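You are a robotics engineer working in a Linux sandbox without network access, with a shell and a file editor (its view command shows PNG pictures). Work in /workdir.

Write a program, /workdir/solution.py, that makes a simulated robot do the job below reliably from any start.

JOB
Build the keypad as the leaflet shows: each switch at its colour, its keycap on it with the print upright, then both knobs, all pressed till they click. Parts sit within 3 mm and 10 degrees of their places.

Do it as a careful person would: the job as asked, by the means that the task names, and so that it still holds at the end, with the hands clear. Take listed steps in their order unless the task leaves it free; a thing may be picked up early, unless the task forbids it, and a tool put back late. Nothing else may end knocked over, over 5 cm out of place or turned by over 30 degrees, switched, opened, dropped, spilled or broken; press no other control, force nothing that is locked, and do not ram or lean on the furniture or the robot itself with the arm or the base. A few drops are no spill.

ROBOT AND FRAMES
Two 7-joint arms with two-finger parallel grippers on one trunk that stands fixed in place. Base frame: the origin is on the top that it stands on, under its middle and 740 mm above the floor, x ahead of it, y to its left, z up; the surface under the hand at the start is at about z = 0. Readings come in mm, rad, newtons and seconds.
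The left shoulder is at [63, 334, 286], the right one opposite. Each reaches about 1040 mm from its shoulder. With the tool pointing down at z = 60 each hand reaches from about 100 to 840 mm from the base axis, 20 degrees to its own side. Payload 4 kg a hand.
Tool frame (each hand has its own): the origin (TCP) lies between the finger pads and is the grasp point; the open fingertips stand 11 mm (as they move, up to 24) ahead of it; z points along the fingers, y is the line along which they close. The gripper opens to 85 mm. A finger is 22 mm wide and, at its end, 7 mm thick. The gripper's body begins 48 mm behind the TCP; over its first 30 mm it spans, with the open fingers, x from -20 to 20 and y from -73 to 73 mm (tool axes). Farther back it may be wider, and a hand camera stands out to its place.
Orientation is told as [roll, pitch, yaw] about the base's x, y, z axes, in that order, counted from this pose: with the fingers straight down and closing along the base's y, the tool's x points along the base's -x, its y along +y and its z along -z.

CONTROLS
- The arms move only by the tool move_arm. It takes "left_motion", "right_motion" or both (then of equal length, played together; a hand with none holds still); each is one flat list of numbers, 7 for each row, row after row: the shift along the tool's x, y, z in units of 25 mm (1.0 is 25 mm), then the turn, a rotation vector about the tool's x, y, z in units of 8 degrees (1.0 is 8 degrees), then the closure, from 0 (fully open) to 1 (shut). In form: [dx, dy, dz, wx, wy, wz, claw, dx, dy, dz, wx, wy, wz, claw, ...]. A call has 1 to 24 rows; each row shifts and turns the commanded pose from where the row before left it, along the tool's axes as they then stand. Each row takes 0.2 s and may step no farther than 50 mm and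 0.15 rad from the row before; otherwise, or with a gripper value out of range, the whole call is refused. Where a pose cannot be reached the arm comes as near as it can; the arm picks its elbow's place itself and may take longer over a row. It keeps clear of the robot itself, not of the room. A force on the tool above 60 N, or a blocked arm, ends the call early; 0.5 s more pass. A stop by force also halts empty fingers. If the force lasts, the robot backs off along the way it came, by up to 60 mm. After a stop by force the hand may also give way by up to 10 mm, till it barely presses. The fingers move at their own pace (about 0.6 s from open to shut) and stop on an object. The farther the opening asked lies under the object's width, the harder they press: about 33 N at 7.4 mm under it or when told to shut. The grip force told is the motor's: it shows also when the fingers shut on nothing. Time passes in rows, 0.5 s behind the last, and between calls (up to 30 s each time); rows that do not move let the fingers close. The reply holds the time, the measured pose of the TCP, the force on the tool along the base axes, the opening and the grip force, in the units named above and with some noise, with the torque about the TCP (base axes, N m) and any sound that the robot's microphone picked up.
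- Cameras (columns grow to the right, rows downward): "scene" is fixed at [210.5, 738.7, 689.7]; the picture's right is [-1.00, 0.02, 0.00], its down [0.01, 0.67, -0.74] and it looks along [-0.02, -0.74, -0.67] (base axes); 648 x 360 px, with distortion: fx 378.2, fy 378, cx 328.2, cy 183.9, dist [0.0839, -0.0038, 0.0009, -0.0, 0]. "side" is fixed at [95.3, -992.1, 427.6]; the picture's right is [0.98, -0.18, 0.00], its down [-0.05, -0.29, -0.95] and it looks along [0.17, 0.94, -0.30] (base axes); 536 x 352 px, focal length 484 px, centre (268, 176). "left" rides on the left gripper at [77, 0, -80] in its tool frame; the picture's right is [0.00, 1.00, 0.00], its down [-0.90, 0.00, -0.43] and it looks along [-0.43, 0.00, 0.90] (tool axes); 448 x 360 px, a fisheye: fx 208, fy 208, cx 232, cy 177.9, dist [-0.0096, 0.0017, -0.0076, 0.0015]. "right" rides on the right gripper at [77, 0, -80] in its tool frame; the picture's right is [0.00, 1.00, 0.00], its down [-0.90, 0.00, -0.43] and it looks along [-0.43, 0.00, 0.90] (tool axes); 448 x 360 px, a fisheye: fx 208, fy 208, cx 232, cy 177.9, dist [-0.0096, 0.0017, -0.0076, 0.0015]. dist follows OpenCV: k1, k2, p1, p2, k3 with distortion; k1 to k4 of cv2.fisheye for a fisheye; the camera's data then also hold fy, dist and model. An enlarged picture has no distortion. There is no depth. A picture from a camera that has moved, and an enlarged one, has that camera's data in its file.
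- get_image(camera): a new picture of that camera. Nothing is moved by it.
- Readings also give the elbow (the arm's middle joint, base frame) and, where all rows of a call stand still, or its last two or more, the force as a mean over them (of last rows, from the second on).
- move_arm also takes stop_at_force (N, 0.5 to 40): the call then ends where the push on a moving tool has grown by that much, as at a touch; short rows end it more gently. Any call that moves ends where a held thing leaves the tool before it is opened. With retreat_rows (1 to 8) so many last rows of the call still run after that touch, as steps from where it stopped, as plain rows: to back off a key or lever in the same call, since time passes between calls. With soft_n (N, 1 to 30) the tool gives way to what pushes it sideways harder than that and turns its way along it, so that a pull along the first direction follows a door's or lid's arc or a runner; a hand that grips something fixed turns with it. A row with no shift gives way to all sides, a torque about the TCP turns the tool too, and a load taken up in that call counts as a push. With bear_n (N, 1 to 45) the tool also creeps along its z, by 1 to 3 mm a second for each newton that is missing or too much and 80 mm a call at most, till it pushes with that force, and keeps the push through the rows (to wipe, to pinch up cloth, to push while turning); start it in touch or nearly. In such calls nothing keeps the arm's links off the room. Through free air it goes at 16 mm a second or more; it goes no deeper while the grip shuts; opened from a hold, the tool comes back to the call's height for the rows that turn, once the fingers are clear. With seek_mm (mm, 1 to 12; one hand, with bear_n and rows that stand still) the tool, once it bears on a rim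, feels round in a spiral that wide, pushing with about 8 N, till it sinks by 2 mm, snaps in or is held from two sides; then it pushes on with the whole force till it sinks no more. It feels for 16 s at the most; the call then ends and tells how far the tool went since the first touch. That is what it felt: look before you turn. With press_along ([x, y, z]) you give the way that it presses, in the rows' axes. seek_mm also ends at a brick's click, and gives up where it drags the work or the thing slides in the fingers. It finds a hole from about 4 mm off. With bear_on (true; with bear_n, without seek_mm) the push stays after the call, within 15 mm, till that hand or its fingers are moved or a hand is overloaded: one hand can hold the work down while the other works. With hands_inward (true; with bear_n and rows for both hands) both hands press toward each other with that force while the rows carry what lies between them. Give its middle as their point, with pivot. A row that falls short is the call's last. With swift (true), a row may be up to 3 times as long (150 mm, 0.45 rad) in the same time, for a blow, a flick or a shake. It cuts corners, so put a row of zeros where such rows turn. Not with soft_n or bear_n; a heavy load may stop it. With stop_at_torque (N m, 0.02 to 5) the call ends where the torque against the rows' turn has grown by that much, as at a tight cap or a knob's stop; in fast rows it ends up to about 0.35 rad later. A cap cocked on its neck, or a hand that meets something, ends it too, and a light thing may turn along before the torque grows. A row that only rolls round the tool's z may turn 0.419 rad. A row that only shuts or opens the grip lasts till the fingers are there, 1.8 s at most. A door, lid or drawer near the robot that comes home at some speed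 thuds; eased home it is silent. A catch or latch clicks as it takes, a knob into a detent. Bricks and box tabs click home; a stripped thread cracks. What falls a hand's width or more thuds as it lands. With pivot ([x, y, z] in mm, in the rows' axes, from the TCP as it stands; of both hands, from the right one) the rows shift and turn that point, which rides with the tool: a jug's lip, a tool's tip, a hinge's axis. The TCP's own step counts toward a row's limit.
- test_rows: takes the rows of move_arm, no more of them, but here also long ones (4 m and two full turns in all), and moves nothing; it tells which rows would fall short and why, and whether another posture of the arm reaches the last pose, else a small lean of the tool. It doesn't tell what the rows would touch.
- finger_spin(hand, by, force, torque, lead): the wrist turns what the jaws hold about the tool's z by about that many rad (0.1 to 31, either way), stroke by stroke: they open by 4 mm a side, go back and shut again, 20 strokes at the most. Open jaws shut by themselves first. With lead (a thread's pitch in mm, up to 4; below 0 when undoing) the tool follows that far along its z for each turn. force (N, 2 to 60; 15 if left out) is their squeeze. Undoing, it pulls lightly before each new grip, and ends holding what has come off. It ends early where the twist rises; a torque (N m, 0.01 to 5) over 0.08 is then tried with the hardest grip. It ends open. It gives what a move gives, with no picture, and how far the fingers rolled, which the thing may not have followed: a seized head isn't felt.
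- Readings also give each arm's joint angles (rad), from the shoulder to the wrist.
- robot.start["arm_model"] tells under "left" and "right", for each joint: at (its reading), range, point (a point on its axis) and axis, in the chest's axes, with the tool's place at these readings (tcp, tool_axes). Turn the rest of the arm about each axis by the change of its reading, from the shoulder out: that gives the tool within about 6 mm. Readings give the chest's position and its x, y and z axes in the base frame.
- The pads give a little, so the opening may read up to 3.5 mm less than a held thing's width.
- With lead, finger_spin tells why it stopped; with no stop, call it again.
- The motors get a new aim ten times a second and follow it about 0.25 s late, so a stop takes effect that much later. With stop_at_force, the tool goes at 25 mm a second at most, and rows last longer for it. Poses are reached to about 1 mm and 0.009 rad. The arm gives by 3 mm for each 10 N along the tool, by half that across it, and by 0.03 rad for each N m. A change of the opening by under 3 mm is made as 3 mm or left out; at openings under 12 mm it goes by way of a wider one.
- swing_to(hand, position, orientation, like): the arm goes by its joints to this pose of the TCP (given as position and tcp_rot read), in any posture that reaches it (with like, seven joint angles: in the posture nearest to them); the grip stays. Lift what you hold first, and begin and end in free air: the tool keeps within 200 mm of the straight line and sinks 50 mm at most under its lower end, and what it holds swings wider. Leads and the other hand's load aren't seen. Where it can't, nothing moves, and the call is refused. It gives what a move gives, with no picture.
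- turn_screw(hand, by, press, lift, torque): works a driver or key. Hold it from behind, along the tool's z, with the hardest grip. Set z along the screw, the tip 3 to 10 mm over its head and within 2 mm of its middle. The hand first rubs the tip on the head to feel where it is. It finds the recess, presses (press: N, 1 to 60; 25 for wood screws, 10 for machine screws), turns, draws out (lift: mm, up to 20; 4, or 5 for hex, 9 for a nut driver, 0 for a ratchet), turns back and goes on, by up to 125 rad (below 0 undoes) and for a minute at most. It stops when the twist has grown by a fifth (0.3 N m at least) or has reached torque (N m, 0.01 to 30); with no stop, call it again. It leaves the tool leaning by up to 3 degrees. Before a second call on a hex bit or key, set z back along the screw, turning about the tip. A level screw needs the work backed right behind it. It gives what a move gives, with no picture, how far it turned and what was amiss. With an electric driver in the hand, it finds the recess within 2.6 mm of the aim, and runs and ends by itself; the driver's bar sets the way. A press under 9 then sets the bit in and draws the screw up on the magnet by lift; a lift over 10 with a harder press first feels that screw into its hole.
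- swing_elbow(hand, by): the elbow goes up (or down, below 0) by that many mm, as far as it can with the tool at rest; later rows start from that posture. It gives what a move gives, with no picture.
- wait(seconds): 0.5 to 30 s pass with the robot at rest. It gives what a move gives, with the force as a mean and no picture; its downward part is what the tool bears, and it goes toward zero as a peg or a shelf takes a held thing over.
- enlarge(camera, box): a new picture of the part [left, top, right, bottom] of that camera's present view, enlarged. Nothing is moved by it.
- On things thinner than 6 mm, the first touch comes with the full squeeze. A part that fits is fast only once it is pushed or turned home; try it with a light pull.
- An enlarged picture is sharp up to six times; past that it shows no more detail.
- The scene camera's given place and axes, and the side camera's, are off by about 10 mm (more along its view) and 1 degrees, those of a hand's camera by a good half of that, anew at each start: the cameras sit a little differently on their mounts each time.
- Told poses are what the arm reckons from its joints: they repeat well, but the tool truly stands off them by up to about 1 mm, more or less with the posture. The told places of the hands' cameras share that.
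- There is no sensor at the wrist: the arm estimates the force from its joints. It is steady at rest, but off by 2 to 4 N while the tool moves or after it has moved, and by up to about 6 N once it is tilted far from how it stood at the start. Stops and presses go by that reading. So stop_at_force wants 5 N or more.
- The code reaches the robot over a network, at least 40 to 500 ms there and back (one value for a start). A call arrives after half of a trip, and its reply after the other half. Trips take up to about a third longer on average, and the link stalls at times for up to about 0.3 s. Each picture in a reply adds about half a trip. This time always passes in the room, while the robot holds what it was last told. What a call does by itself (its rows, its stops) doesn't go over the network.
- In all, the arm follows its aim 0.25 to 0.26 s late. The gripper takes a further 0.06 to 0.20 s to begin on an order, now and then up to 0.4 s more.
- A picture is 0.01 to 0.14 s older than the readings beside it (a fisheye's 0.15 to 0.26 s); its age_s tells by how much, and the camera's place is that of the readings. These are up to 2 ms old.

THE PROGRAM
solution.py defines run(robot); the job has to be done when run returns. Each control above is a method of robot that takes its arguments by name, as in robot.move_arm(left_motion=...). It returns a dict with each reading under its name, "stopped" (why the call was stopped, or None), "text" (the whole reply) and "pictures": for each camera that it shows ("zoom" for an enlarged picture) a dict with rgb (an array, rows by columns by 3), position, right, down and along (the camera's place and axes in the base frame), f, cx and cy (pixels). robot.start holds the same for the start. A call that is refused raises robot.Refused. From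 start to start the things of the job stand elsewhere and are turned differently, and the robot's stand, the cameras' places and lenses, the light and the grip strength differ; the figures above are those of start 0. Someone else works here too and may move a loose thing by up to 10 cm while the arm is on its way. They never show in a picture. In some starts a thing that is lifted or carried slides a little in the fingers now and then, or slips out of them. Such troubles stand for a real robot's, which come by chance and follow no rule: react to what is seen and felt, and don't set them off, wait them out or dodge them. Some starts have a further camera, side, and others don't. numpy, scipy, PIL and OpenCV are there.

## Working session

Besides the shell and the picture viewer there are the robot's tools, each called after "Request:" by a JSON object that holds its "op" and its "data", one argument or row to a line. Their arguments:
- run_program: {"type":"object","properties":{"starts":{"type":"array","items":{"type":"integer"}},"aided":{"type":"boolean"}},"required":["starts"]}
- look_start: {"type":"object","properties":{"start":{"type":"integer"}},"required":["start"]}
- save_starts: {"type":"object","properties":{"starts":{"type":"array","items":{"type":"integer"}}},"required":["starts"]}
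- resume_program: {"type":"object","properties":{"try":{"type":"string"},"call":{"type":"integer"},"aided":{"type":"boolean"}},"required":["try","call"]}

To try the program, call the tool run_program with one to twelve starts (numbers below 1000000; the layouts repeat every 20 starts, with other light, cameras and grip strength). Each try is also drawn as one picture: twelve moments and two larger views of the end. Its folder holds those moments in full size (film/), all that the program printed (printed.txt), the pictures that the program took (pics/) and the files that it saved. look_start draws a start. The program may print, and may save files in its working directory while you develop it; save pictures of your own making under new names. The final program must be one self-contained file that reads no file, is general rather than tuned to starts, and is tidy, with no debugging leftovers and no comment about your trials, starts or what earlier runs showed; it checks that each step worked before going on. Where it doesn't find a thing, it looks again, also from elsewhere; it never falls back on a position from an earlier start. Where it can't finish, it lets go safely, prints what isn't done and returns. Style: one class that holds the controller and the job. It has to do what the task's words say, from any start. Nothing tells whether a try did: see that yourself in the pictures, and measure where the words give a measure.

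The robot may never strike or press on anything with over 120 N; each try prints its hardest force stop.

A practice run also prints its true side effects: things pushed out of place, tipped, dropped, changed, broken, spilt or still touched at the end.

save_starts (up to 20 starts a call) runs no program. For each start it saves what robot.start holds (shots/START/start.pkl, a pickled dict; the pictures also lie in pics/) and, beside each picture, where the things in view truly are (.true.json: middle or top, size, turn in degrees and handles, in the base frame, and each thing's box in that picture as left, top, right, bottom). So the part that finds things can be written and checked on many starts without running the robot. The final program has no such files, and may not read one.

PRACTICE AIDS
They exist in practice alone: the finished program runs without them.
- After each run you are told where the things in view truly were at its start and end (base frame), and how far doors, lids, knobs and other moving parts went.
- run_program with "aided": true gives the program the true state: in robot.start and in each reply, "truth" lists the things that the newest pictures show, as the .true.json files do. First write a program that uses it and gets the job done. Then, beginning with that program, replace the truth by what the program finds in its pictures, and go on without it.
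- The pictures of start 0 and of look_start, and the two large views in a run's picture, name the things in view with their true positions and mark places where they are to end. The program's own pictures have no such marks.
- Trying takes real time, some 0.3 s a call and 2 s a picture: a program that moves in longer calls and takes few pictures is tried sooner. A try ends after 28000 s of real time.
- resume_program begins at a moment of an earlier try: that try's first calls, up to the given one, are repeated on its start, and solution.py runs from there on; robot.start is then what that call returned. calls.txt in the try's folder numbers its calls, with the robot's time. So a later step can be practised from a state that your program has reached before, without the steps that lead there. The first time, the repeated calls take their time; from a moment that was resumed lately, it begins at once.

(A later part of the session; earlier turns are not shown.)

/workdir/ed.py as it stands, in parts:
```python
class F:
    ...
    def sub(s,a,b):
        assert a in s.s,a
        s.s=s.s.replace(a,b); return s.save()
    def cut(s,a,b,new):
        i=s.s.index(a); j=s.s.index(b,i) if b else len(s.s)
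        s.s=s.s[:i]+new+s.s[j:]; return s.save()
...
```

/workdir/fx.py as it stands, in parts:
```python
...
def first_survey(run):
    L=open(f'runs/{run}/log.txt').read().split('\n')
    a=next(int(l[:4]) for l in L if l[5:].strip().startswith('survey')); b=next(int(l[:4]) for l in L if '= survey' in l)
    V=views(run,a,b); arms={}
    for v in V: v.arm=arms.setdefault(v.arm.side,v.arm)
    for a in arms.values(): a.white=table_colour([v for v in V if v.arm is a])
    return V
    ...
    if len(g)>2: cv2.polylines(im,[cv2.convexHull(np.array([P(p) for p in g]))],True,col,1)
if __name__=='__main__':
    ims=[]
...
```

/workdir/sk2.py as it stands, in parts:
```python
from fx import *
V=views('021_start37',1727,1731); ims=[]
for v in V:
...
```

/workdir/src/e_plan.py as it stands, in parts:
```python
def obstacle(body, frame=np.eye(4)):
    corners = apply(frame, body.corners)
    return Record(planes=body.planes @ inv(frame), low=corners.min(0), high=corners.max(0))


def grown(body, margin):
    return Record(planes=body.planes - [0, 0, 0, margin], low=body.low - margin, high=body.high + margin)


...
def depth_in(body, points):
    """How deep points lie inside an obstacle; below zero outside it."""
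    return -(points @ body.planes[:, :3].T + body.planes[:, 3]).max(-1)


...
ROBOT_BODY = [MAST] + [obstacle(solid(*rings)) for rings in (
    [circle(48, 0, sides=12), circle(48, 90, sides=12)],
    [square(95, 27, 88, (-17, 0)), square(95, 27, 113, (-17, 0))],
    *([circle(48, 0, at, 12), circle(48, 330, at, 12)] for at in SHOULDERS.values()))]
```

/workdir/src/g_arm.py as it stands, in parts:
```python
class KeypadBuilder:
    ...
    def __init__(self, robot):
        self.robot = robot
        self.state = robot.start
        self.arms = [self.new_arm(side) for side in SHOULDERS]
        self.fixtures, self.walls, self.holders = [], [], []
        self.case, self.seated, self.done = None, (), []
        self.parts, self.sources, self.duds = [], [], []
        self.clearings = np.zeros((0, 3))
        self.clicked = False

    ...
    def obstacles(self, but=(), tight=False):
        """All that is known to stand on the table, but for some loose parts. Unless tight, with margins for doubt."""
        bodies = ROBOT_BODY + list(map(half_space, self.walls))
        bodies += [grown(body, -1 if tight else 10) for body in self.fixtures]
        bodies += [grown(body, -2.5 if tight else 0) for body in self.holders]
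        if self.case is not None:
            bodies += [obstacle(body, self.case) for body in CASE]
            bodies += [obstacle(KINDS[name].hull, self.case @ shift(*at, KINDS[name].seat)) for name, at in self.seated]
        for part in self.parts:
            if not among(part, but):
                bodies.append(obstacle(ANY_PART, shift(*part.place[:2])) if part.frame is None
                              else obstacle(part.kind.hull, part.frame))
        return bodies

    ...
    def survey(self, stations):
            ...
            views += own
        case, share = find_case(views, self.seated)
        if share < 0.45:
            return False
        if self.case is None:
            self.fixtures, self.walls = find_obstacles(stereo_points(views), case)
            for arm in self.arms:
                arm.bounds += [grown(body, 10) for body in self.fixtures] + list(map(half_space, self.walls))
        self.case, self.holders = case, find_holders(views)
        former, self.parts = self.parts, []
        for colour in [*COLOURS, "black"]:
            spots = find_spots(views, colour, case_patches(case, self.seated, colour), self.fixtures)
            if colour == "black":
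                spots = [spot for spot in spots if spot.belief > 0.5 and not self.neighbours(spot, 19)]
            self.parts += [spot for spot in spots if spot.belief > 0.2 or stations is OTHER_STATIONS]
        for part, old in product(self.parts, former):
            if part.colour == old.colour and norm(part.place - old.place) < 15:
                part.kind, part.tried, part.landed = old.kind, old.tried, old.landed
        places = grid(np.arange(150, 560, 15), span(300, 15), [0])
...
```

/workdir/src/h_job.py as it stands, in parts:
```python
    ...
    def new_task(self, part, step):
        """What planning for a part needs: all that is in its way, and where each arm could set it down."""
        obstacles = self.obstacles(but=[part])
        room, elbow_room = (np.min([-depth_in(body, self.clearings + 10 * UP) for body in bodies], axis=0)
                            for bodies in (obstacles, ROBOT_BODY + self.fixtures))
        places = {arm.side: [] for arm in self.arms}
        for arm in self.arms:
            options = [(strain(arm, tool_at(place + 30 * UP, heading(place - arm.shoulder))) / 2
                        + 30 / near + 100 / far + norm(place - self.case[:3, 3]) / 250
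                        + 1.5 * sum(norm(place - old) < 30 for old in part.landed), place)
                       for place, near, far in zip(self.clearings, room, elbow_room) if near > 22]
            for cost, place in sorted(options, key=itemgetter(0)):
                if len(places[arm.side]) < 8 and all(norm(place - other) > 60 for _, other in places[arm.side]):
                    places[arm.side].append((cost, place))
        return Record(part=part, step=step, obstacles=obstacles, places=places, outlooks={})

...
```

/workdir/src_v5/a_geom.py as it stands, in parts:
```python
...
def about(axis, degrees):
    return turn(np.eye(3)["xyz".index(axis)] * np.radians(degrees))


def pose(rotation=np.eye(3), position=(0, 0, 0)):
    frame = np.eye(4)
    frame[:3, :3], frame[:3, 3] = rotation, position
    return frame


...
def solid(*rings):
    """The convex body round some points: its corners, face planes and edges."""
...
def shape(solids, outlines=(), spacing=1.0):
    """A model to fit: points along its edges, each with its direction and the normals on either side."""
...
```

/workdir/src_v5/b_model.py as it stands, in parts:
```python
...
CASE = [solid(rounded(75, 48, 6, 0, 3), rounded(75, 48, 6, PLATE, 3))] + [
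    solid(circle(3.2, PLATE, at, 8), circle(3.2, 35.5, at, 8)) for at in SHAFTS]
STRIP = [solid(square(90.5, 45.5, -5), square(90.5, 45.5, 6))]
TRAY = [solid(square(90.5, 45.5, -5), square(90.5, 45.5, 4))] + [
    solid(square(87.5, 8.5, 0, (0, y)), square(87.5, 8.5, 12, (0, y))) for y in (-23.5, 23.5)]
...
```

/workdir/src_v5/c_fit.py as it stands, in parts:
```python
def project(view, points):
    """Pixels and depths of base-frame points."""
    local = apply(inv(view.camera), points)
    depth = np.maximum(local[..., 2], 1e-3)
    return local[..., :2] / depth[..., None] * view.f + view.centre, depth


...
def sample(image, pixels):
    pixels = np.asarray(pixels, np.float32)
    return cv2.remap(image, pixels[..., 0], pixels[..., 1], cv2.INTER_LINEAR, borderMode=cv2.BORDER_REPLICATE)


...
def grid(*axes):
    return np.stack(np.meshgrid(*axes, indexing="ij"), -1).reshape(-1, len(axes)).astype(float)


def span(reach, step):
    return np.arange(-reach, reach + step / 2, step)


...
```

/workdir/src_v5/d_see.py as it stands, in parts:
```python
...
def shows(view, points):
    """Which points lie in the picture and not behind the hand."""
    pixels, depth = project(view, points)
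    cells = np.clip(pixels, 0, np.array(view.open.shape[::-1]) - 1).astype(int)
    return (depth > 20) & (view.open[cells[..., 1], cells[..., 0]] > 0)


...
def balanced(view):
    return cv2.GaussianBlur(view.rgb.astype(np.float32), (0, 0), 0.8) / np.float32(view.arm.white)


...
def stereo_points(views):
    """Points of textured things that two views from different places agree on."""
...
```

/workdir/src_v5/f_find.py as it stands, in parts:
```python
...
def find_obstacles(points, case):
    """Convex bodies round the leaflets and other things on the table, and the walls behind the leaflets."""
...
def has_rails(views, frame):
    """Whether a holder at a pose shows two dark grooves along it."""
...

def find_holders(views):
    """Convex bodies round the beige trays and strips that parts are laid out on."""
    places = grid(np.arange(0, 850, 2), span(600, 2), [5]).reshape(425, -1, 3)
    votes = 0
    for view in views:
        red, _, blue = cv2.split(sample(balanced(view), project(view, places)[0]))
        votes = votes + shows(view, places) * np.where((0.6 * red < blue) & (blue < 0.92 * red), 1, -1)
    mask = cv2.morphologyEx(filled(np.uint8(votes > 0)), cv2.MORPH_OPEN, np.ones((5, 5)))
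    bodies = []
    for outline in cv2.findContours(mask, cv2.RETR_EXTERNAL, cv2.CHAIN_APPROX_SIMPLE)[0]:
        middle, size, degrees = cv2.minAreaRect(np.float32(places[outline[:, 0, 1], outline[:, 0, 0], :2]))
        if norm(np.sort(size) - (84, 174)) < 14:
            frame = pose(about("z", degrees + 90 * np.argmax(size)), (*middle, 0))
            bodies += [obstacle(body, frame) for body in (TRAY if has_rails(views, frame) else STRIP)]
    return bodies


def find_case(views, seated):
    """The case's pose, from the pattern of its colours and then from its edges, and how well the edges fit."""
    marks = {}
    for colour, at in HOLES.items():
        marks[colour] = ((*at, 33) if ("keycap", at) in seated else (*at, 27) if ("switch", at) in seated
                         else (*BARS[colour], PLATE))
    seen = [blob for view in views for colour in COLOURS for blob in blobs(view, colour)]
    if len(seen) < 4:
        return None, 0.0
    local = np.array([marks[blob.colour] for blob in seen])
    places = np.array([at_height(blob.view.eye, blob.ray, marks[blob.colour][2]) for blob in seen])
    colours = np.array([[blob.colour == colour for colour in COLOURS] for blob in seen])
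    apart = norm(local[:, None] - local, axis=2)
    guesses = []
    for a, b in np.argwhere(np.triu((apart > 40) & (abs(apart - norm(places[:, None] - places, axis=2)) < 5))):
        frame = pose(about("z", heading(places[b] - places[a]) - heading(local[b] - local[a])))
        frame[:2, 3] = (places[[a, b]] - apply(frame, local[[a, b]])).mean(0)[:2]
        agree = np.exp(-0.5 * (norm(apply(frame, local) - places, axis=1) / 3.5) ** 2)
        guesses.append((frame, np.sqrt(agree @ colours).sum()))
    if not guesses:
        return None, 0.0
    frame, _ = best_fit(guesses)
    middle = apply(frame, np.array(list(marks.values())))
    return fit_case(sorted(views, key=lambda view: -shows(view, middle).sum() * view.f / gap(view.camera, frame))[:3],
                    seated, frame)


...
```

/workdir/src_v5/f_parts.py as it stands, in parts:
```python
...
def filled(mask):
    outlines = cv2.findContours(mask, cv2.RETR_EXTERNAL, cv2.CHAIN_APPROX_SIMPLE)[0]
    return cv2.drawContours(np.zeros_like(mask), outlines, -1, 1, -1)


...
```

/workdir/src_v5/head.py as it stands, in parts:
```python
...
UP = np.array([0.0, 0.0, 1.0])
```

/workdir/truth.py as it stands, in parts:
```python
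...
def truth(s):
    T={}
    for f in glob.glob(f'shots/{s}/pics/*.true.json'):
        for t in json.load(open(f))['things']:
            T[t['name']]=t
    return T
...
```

View /workdir/v/s.png

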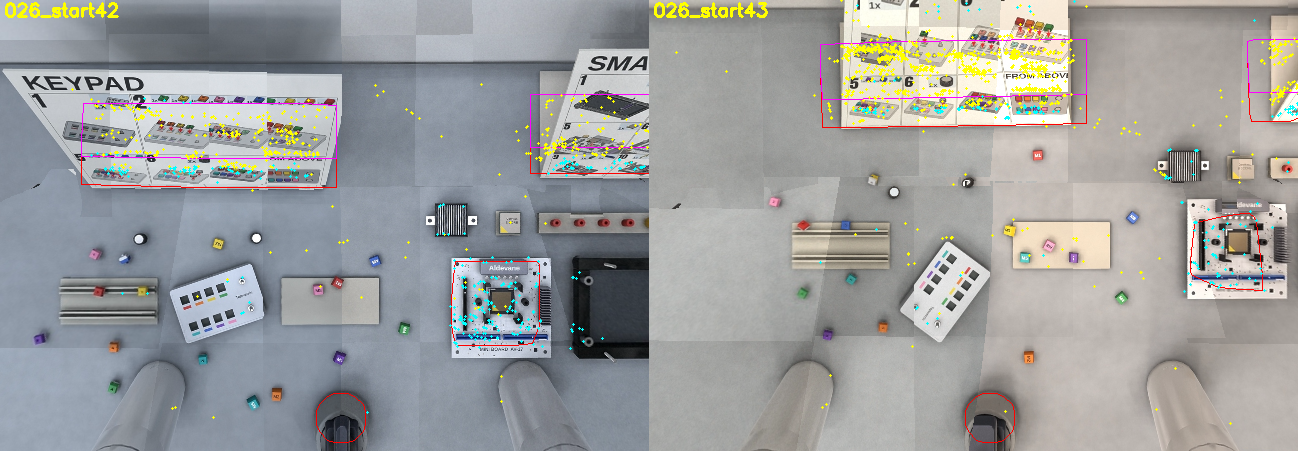

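```bash
cd /workdir && cat > fy.py <<'P'
from fx import *
RUNS={0:'024_start40',1:'024_start41',2:'026_start42',3:'026_start43',4:'026_start44',5:'026_start45',6:'026_start46',7:'026_start47',8:'017_start28',9:'018_start29',10:'018_start30',11:'018_start31',12:'024_start52',13:'018_start33',14:'019_start34',15:'019_start35',16:'018_start36',17:'021_start37',18:'021_start38',19:'022_start39'}
def ortho2(V,k=0.3):
    xs,ys=np.arange(860,-60,-1/k),np.arange(650,-650,-1/k); pts=np.stack([*np.meshgrid(xs,ys,indexing='ij'),np.zeros((len(xs),len(ys)))],-1)
    im=np.zeros(pts.shape,np.uint8); best=np.zeros(pts.shape[:2])
    for v in V:
        d=pts-v.eye; q=shows(v,pts)*(-d[...,2]/norm(d,axis=2)); s=sample(v.rgb,project(v,pts)[0]); m=q>best; im[m]=s[m]; best=np.maximum(best,q)
    return im[:,:,::-1].copy(),lambda p:(int((650-p[1])*k),int((860-p[0])*k))
def outline2(im,P,body,z,col):
    g=grid(np.arange(-60,860,4),np.arange(-650,650,4),[z]); g=g[depth_in(body,g)>0]
    if len(g)>2: cv2.polylines(im,[cv2.convexHull(np.array([P(p) for p in g]))],True,col,1)
def load(n):
    c=f'/workdir/v/fy{n}.pkl'; V=first_survey(RUNS[n])
    if not os.path.exists(c):
        case,_=find_case(V,()); pts=stereo_points(V); pickle.dump((case,pts,find_holders(V),ortho2(V)[0]),open(c,'wb'))
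    return (V,*pickle.load(open(c,'rb')))
P2=lambda p:(int((650-p[1])*0.3),int((860-p[0])*0.3))
if __name__=='__main__':
    ims=[]
    for n in range(20):
        V,case,pts,H,im=load(n); F,W=find_obstacles(pts,case)
        for b in F: outline2(im,P2,b,10,(0,0,255))
        if n==2: print(pts[norm(pts[:,:2]-(360,-200),axis=1)<45].round())
        cv2.putText(im,str(n),(4,16),0,0.6,(0,255,255),2); ims.append(im)
    cv2.imwrite('v/s.png',np.vstack([np.hstack(ims[i:i+4]) for i in range(0,len(ims),4)]))
P
python fy.py | awk '{printf "%s ", $0}' | cut -c1-900; sed -n 1,60p src/d_see.py
```

```text
[[ 334. -229.   27.]  [ 333. -204.   25.]  [ 334. -196.   31.]  [ 333. -188.  382.]  [ 334. -176.   27.]  [ 333. -175.   33.]  [ 335. -224.   33.]  [ 335. -186.   66.]  [ 339. -177.   21.]  [ 362. -197.   23.]  [ 385. -223.   33.]  [ 385. -178.   39.]  [ 386. -229.   26.]  [ 388. -186.    9.]  [ 386. -181.   29.]  [ 389. -186.   28.]] 
def new_view(picture, tool, opening, arm):
    """A picture with its camera's place and with what of the hand stands in its way."""
    light = cv2.GaussianBlur((picture["rgb"].astype(np.float32) / 255) ** 1.6, (0, 0), 0.7)
    fingers = pad_solids(opening) + link_solids(opening) + HAND_BODY[:1]
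    view = Record(rgb=picture["rgb"], light=light, f=picture["f"], centre=np.array([picture["cx"], picture["cy"]]),
                  camera=tool @ arm.mount, screens=planes_at(tool, fingers), arm=arm, tones=None)
    view.eye = view.camera[:3, 3]
    view.open = cv2.erode(1 - paint(view, tool, fingers), np.ones((5, 5), np.uint8), borderValue=0)
    return view


def fill(mask, pixels, value=1):
    corners = np.clip(pixels * 16, -2e5, 2e5).round().astype(np.int32)
    return cv2.fillConvexPoly(mask, cv2.convexHull(corners), value, shift=4)


def paint(view, frame, solids):
    """The mask of the pixels that some solids cover."""
    mask = np.zeros(view.rgb.shape[:2], np.uint8)
    for body in solids:
        pixels, depth = project(view, apply(frame, body.corners))
        if (depth > 5).any():
            fill(mask, pixels)
    return mask


def shows(view, points):
    """Which points lie in the picture and not behind the hand."""
    pixels, depth = project(view, points)
    cells = np.clip(pixels, 0, np.array(view.open.shape[::-1]) - 1).astype(int)
    return (depth > 20) & (view.open[cells[..., 1], cells[..., 0]] > 0)


def table_colour(views):
    """The colour in which one camera sees the bare table in front of the robot."""
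    points = grid(np.arange(120, 400, 7), span(200, 7), [0])
    return np.median(np.vstack([sample(view.rgb, project(view, points)[0][:, None])[shows(view, points), 0]
                                for view in views]), axis=0)


def balanced(view):
    return cv2.GaussianBlur(view.rgb.astype(np.float32), (0, 0), 0.8) / np.float32(view.arm.white)


def tones(view):
    """For each of the parts' colours, the mask of its pixels."""
    if view.tones is None:
        hue, saturation, value = cv2.split(cv2.cvtColor(balanced(view), cv2.COLOR_RGB2HSV))
        view.tones = {colour: (abs(wrap(hue - middle)) < width) & (saturation > least) & (value > 0.2)
                      for colour, (middle, width, least) in HUES.items()}
        view.tones["black"] = (value < 0.53) & ~np.any(list(view.tones.values()), axis=0)
        view.tones = {colour: mask.astype(np.uint8) & view.open for colour, mask in view.tones.items()}
    return view.tones


def blobs(view, colour, known=()):
    """The patches of a colour that could be a part on the table, apart from some known bodies of that colour."""
    mask = cv2.medianBlur(tones(view)[colour] & (1 - paint(view, np.eye(4), known)), 3)
    least = 120 if colour == "black" else 18
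    middle = at_height(view.eye, sight(view, [224, 224]), 10)
```

View /workdir/v/s.png

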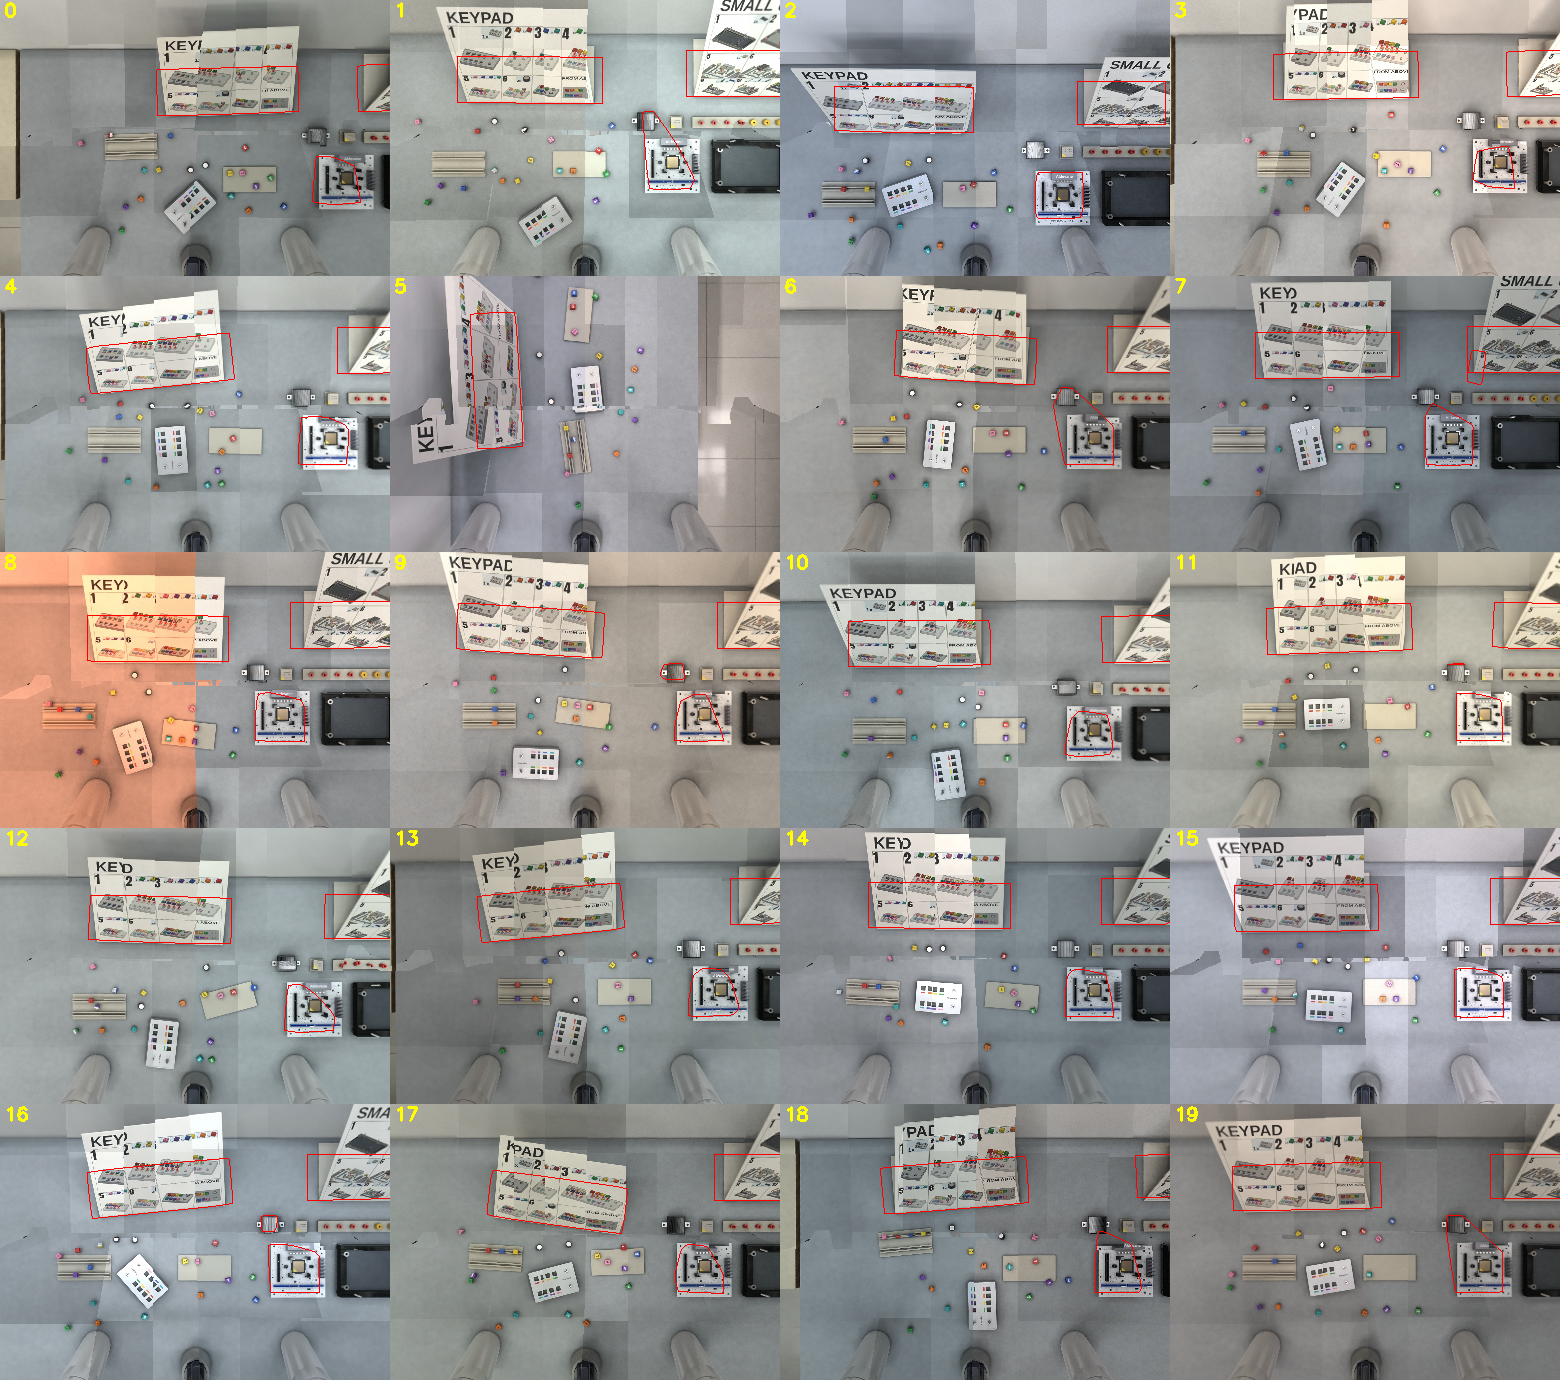

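```bash
cd /workdir && grep -n "def sample" -A8 src/*.py | cut -c1-140; grep -n "def solid" -A12 src/a_geom.py; python - <<'P'
from ed import F
f=F('f_find.py')
f.cut('''def find_holders(views):''','''def find_case(''','''def patches(views, height, test, least):
    """The outlines, at a height, of the patches at least so wide that pass a test of colours in most views of them."""
    places = grid(np.arange(0, 850, 2), span(600, 2), [height]).reshape(425, -1, 3)
    votes = sum(shows(view, places) * np.where(test(sample(balanced(view), project(view, places)[0])), 1, -1)
                for view in views)
    mask = cv2.morphologyEx(filled(np.uint8(votes > 0)), cv2.MORPH_OPEN, np.ones((least // 2, least // 2)))
    return [places[outline[:, 0, 1], outline[:, 0, 0]]
            for outline in cv2.findContours(mask, cv2.RETR_EXTERNAL, cv2.CHAIN_APPROX_SIMPLE)[0]]


def is_beige(colours):
    return abs(colours[..., 2] - 0.76 * colours[..., 0]) < 0.16 * colours[..., 0]


def is_busy(colours):
    grey = colours.mean(2)
    return (grey < 0.5) | (cv2.morphologyEx(grey, cv2.MORPH_GRADIENT, np.ones((5, 5))) > 0.3 * grey)


def find_holders(views):
    """Convex bodies round the beige trays and strips that parts are laid out on."""
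    bodies = []
    for outline in patches(views, 5, is_beige, 10):
        middle, size, degrees = cv2.minAreaRect(np.float32(outline[:, :2]))
        if norm(np.sort(size) - (84, 174)) < 14:
            frame = pose(about("z", degrees + 90 * np.argmax(size)), (*middle, 0))
            bodies += [obstacle(body, frame) for body in (TRAY if has_rails(views, frame) else STRIP)]
    return bodies


def find_clutter(views, known):
    """Convex bodies round the low things of other jobs: what is larger than a part, and apart from all known bodies."""
    return [obstacle(solid(outline * [1, 1, 0] - UP, outline * [1, 1, 2])) for outline in patches(views, 18, is_busy, 42)
            if all(depth_in(body, outline * [1, 1, 0]).max() < 0 for body in known)]


''')
P
cat > fz.py <<'P'
from fy import *
ims=[]
for n in range(20):
    V,case,pts,H,im=load(n); F,W=find_obstacles(pts,case); t=time.time()
    known=H+[obstacle(CASE[0],case)]+ROBOT_BODY+F[:len(W)]
    for o in patches(V,18,is_busy,42): cv2.polylines(im,[np.array([P2(p) for p in o])],True,(255,0,0),1)
    t=time.time()-t
    for b in find_clutter(V,known): outline2(im,P2,b,10,(0,0,255))
    H2=find_holders(V); print(n,len(H),len(H2),round(t,1),end=' | ')
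    cv2.putText(im,str(n),(4,16),0,0.6,(0,255,255),2); ims.append(im)
cv2.imwrite('v/s.png',np.vstack([np.hstack(ims[i:i+4]) for i in range(0,len(ims),4)]))
P
python fz.py
```

```text
src/c_fit.py:17:def sample(image, pixels):
src/c_fit.py-18-    pixels = np.asarray(pixels, np.float32)
src/c_fit.py-19-    return cv2.remap(image, pixels[..., 0], pixels[..., 1], cv2.INTER_LINEAR, borderMode=cv2.BORDER_REPLICATE)
src/c_fit.py-20-
src/c_fit.py-21-
src/c_fit.py-22-def visible_marks(view, model, frame, screens=()):
src/c_fit.py-23-    """The model's edge points that show in a view, with their pixels and the directions across their edges."""
src/c_fit.py-24-    marks = model.marks
src/c_fit.py-25-    eye = apply(inv(frame), view.camera[:3, 3])
63:def solid(*rings):
64-    """The convex body round some points: its corners, face planes and edges."""
65-    points = np.vstack(rings).astype(float)
66-    hull = ConvexHull(points)
67-    edges = []
68-    for i, (face, neighbours) in enumerate(zip(hull.simplices, hull.neighbors)):
69-        for k, j in enumerate(neighbours):
70-            first, second = hull.equations[i, :3], hull.equations[j, :3]
71-            if j > i and first @ second < 0.9999:
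72-                edges.append((*points[np.delete(face, k)], first, second))
73-    return Record(corners=points[hull.vertices], planes=np.unique(hull.equations.round(6), axis=0), edges=edges)
74-
75-
0 4 4 2.0 | 1 4 4 1.6 | 2 4 4 1.7 | 3 3 3 1.6 | 4 4 4 1.6 | 5 4 4 1.6 | 6 4 4 1.6 | 7 4 4 1.6 | 8 3 3 1.5 | 9 4 4 1.5 | 10 4 4 1.6 | 11 3 3 1.5 | 12 4 4 1.5 | 13 4 4 1.5 | 14 4 4 1.6 | 15 4 4 1.6 | 16 4 4 1.7 | 17 4 4 1.6 | 18 4 4 1.7 | 19 4 4 1.7 | 
```

View /workdir/v/s.png

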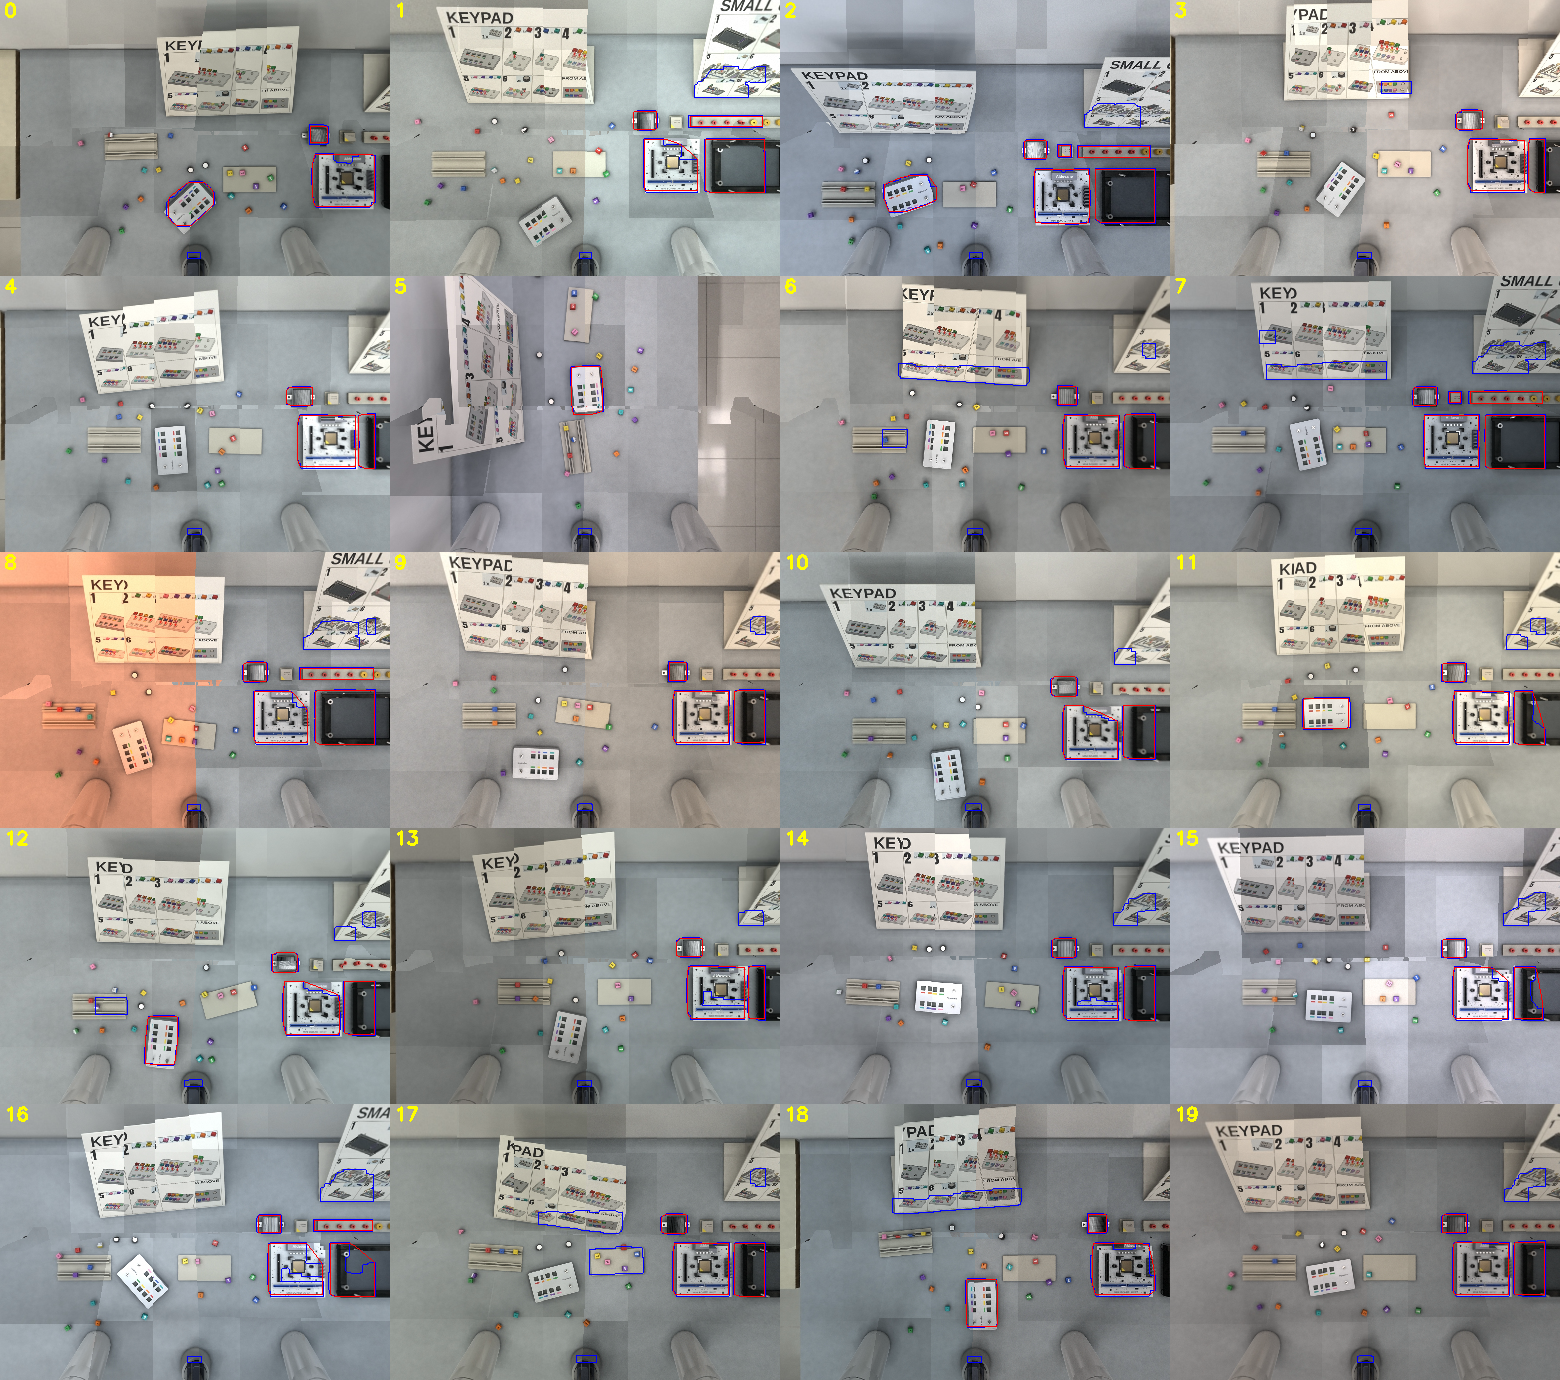

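```bash
cd /workdir && python - <<'P'
from ed import F
f=F('f_find.py')
f.cut('''def find_clutter(''','''def find_case(''','''def find_clutter(views, known):
    """Convex bodies round the low things of other jobs: what is larger than a part, and apart from all known bodies."""
    outlines = [outline * [1, 1, 0] for outline in patches(views, 18, is_busy, 42)]
    return [grown(obstacle(solid(outline, outline + 36 * UP)), 5) for outline in outlines
            if all(depth_in(body, np.vstack([outline, outline.mean(0)])).max() < -10 for body in known)]


''')
g=F('g_arm.py')
g.sub("self.fixtures, self.walls, self.holders = [], [], []","self.fixtures, self.walls, self.holders, self.clutter = [], [], [], []")
g.sub("bodies = ROBOT_BODY + list(map(half_space, self.walls))\n","bodies = ROBOT_BODY + list(map(half_space, self.walls)) + ([] if tight else self.clutter)\n")
g.sub("""        self.case, self.holders = case, find_holders(views)
""","""        self.case, self.holders = case, find_holders(views)
        self.clutter = find_clutter(views, [obstacle(CASE[0], case), *self.holders, *ROBOT_BODY])
""")
F('h_job.py').sub("for bodies in (obstacles, ROBOT_BODY + self.fixtures))","for bodies in (obstacles, ROBOT_BODY + self.fixtures + self.clutter))")
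P
cat > fz.py <<'P'
from fy import *
for n in range(20):
    V,case,pts,H,im=load(n)
    C=find_clutter(V,H+[obstacle(CASE[0],case)]+ROBOT_BODY)
    T=np.array([t['centre'] for t in truth(n).values() if 'key' in t['name'] or 'knob' in t['name']])
    print(n,len(C),'nearest part',round(min([-depth_in(b,T).max() for b in C]+[999])),end=' | ')
P
python fz.py; awk 'length>120' src/*.py; ./mk.sh dev.py; grep -n "Builder\|fixtures\|holders" pl4.py pl3.py pl2.py pl.py | head
```

```text
0 2 nearest part 95 | 1 5 nearest part 67 | 2 5 nearest part 106 | 3 4 nearest part 66 | 4 3 nearest part 155 | 5 0 nearest part 999 | 6 5 nearest part 59 | 7 8 nearest part 73 | 8 6 nearest part 55 | 9 4 nearest part 54 | 10 4 nearest part 123 | 11 5 nearest part 33 | 12 5 nearest part 76 | 13 4 nearest part 84 | 14 4 nearest part 94 | 15 4 nearest part 103 | 16 5 nearest part 44 | 17 5 nearest part 43 | 18 3 nearest part 65 | 19 4 nearest part 129 | pl4.py:6:        V=off.survey(s); case,_=off.find_case(V,()); F,W=off.find_obstacles(off.stereo_points(V),case); H=off.find_holders(V)
pl4.py:17:    pickle.dump((case,F,W,C),open(f'v/scene_r_start{s}.pkl','wb')); k=builder(f'r_start{s}'); k.holders=H
pl.py:17:    s=int(run.split('start')[1])%20; r=Fake(); r.start=pickle.load(open(f'shots/{s}/start.pkl','rb')); k=KeypadBuilder(r)
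pl.py:18:    k.case,k.fixtures,k.walls,k.clearings=scene(run)
pl.py:19:    for a in k.arms: a.bounds=[grown(MAST,40)]+k.fixtures+[half_space(w) for w in k.walls]; a.aim=station(a.shoulder,210,0); a.opening=GAPE
```

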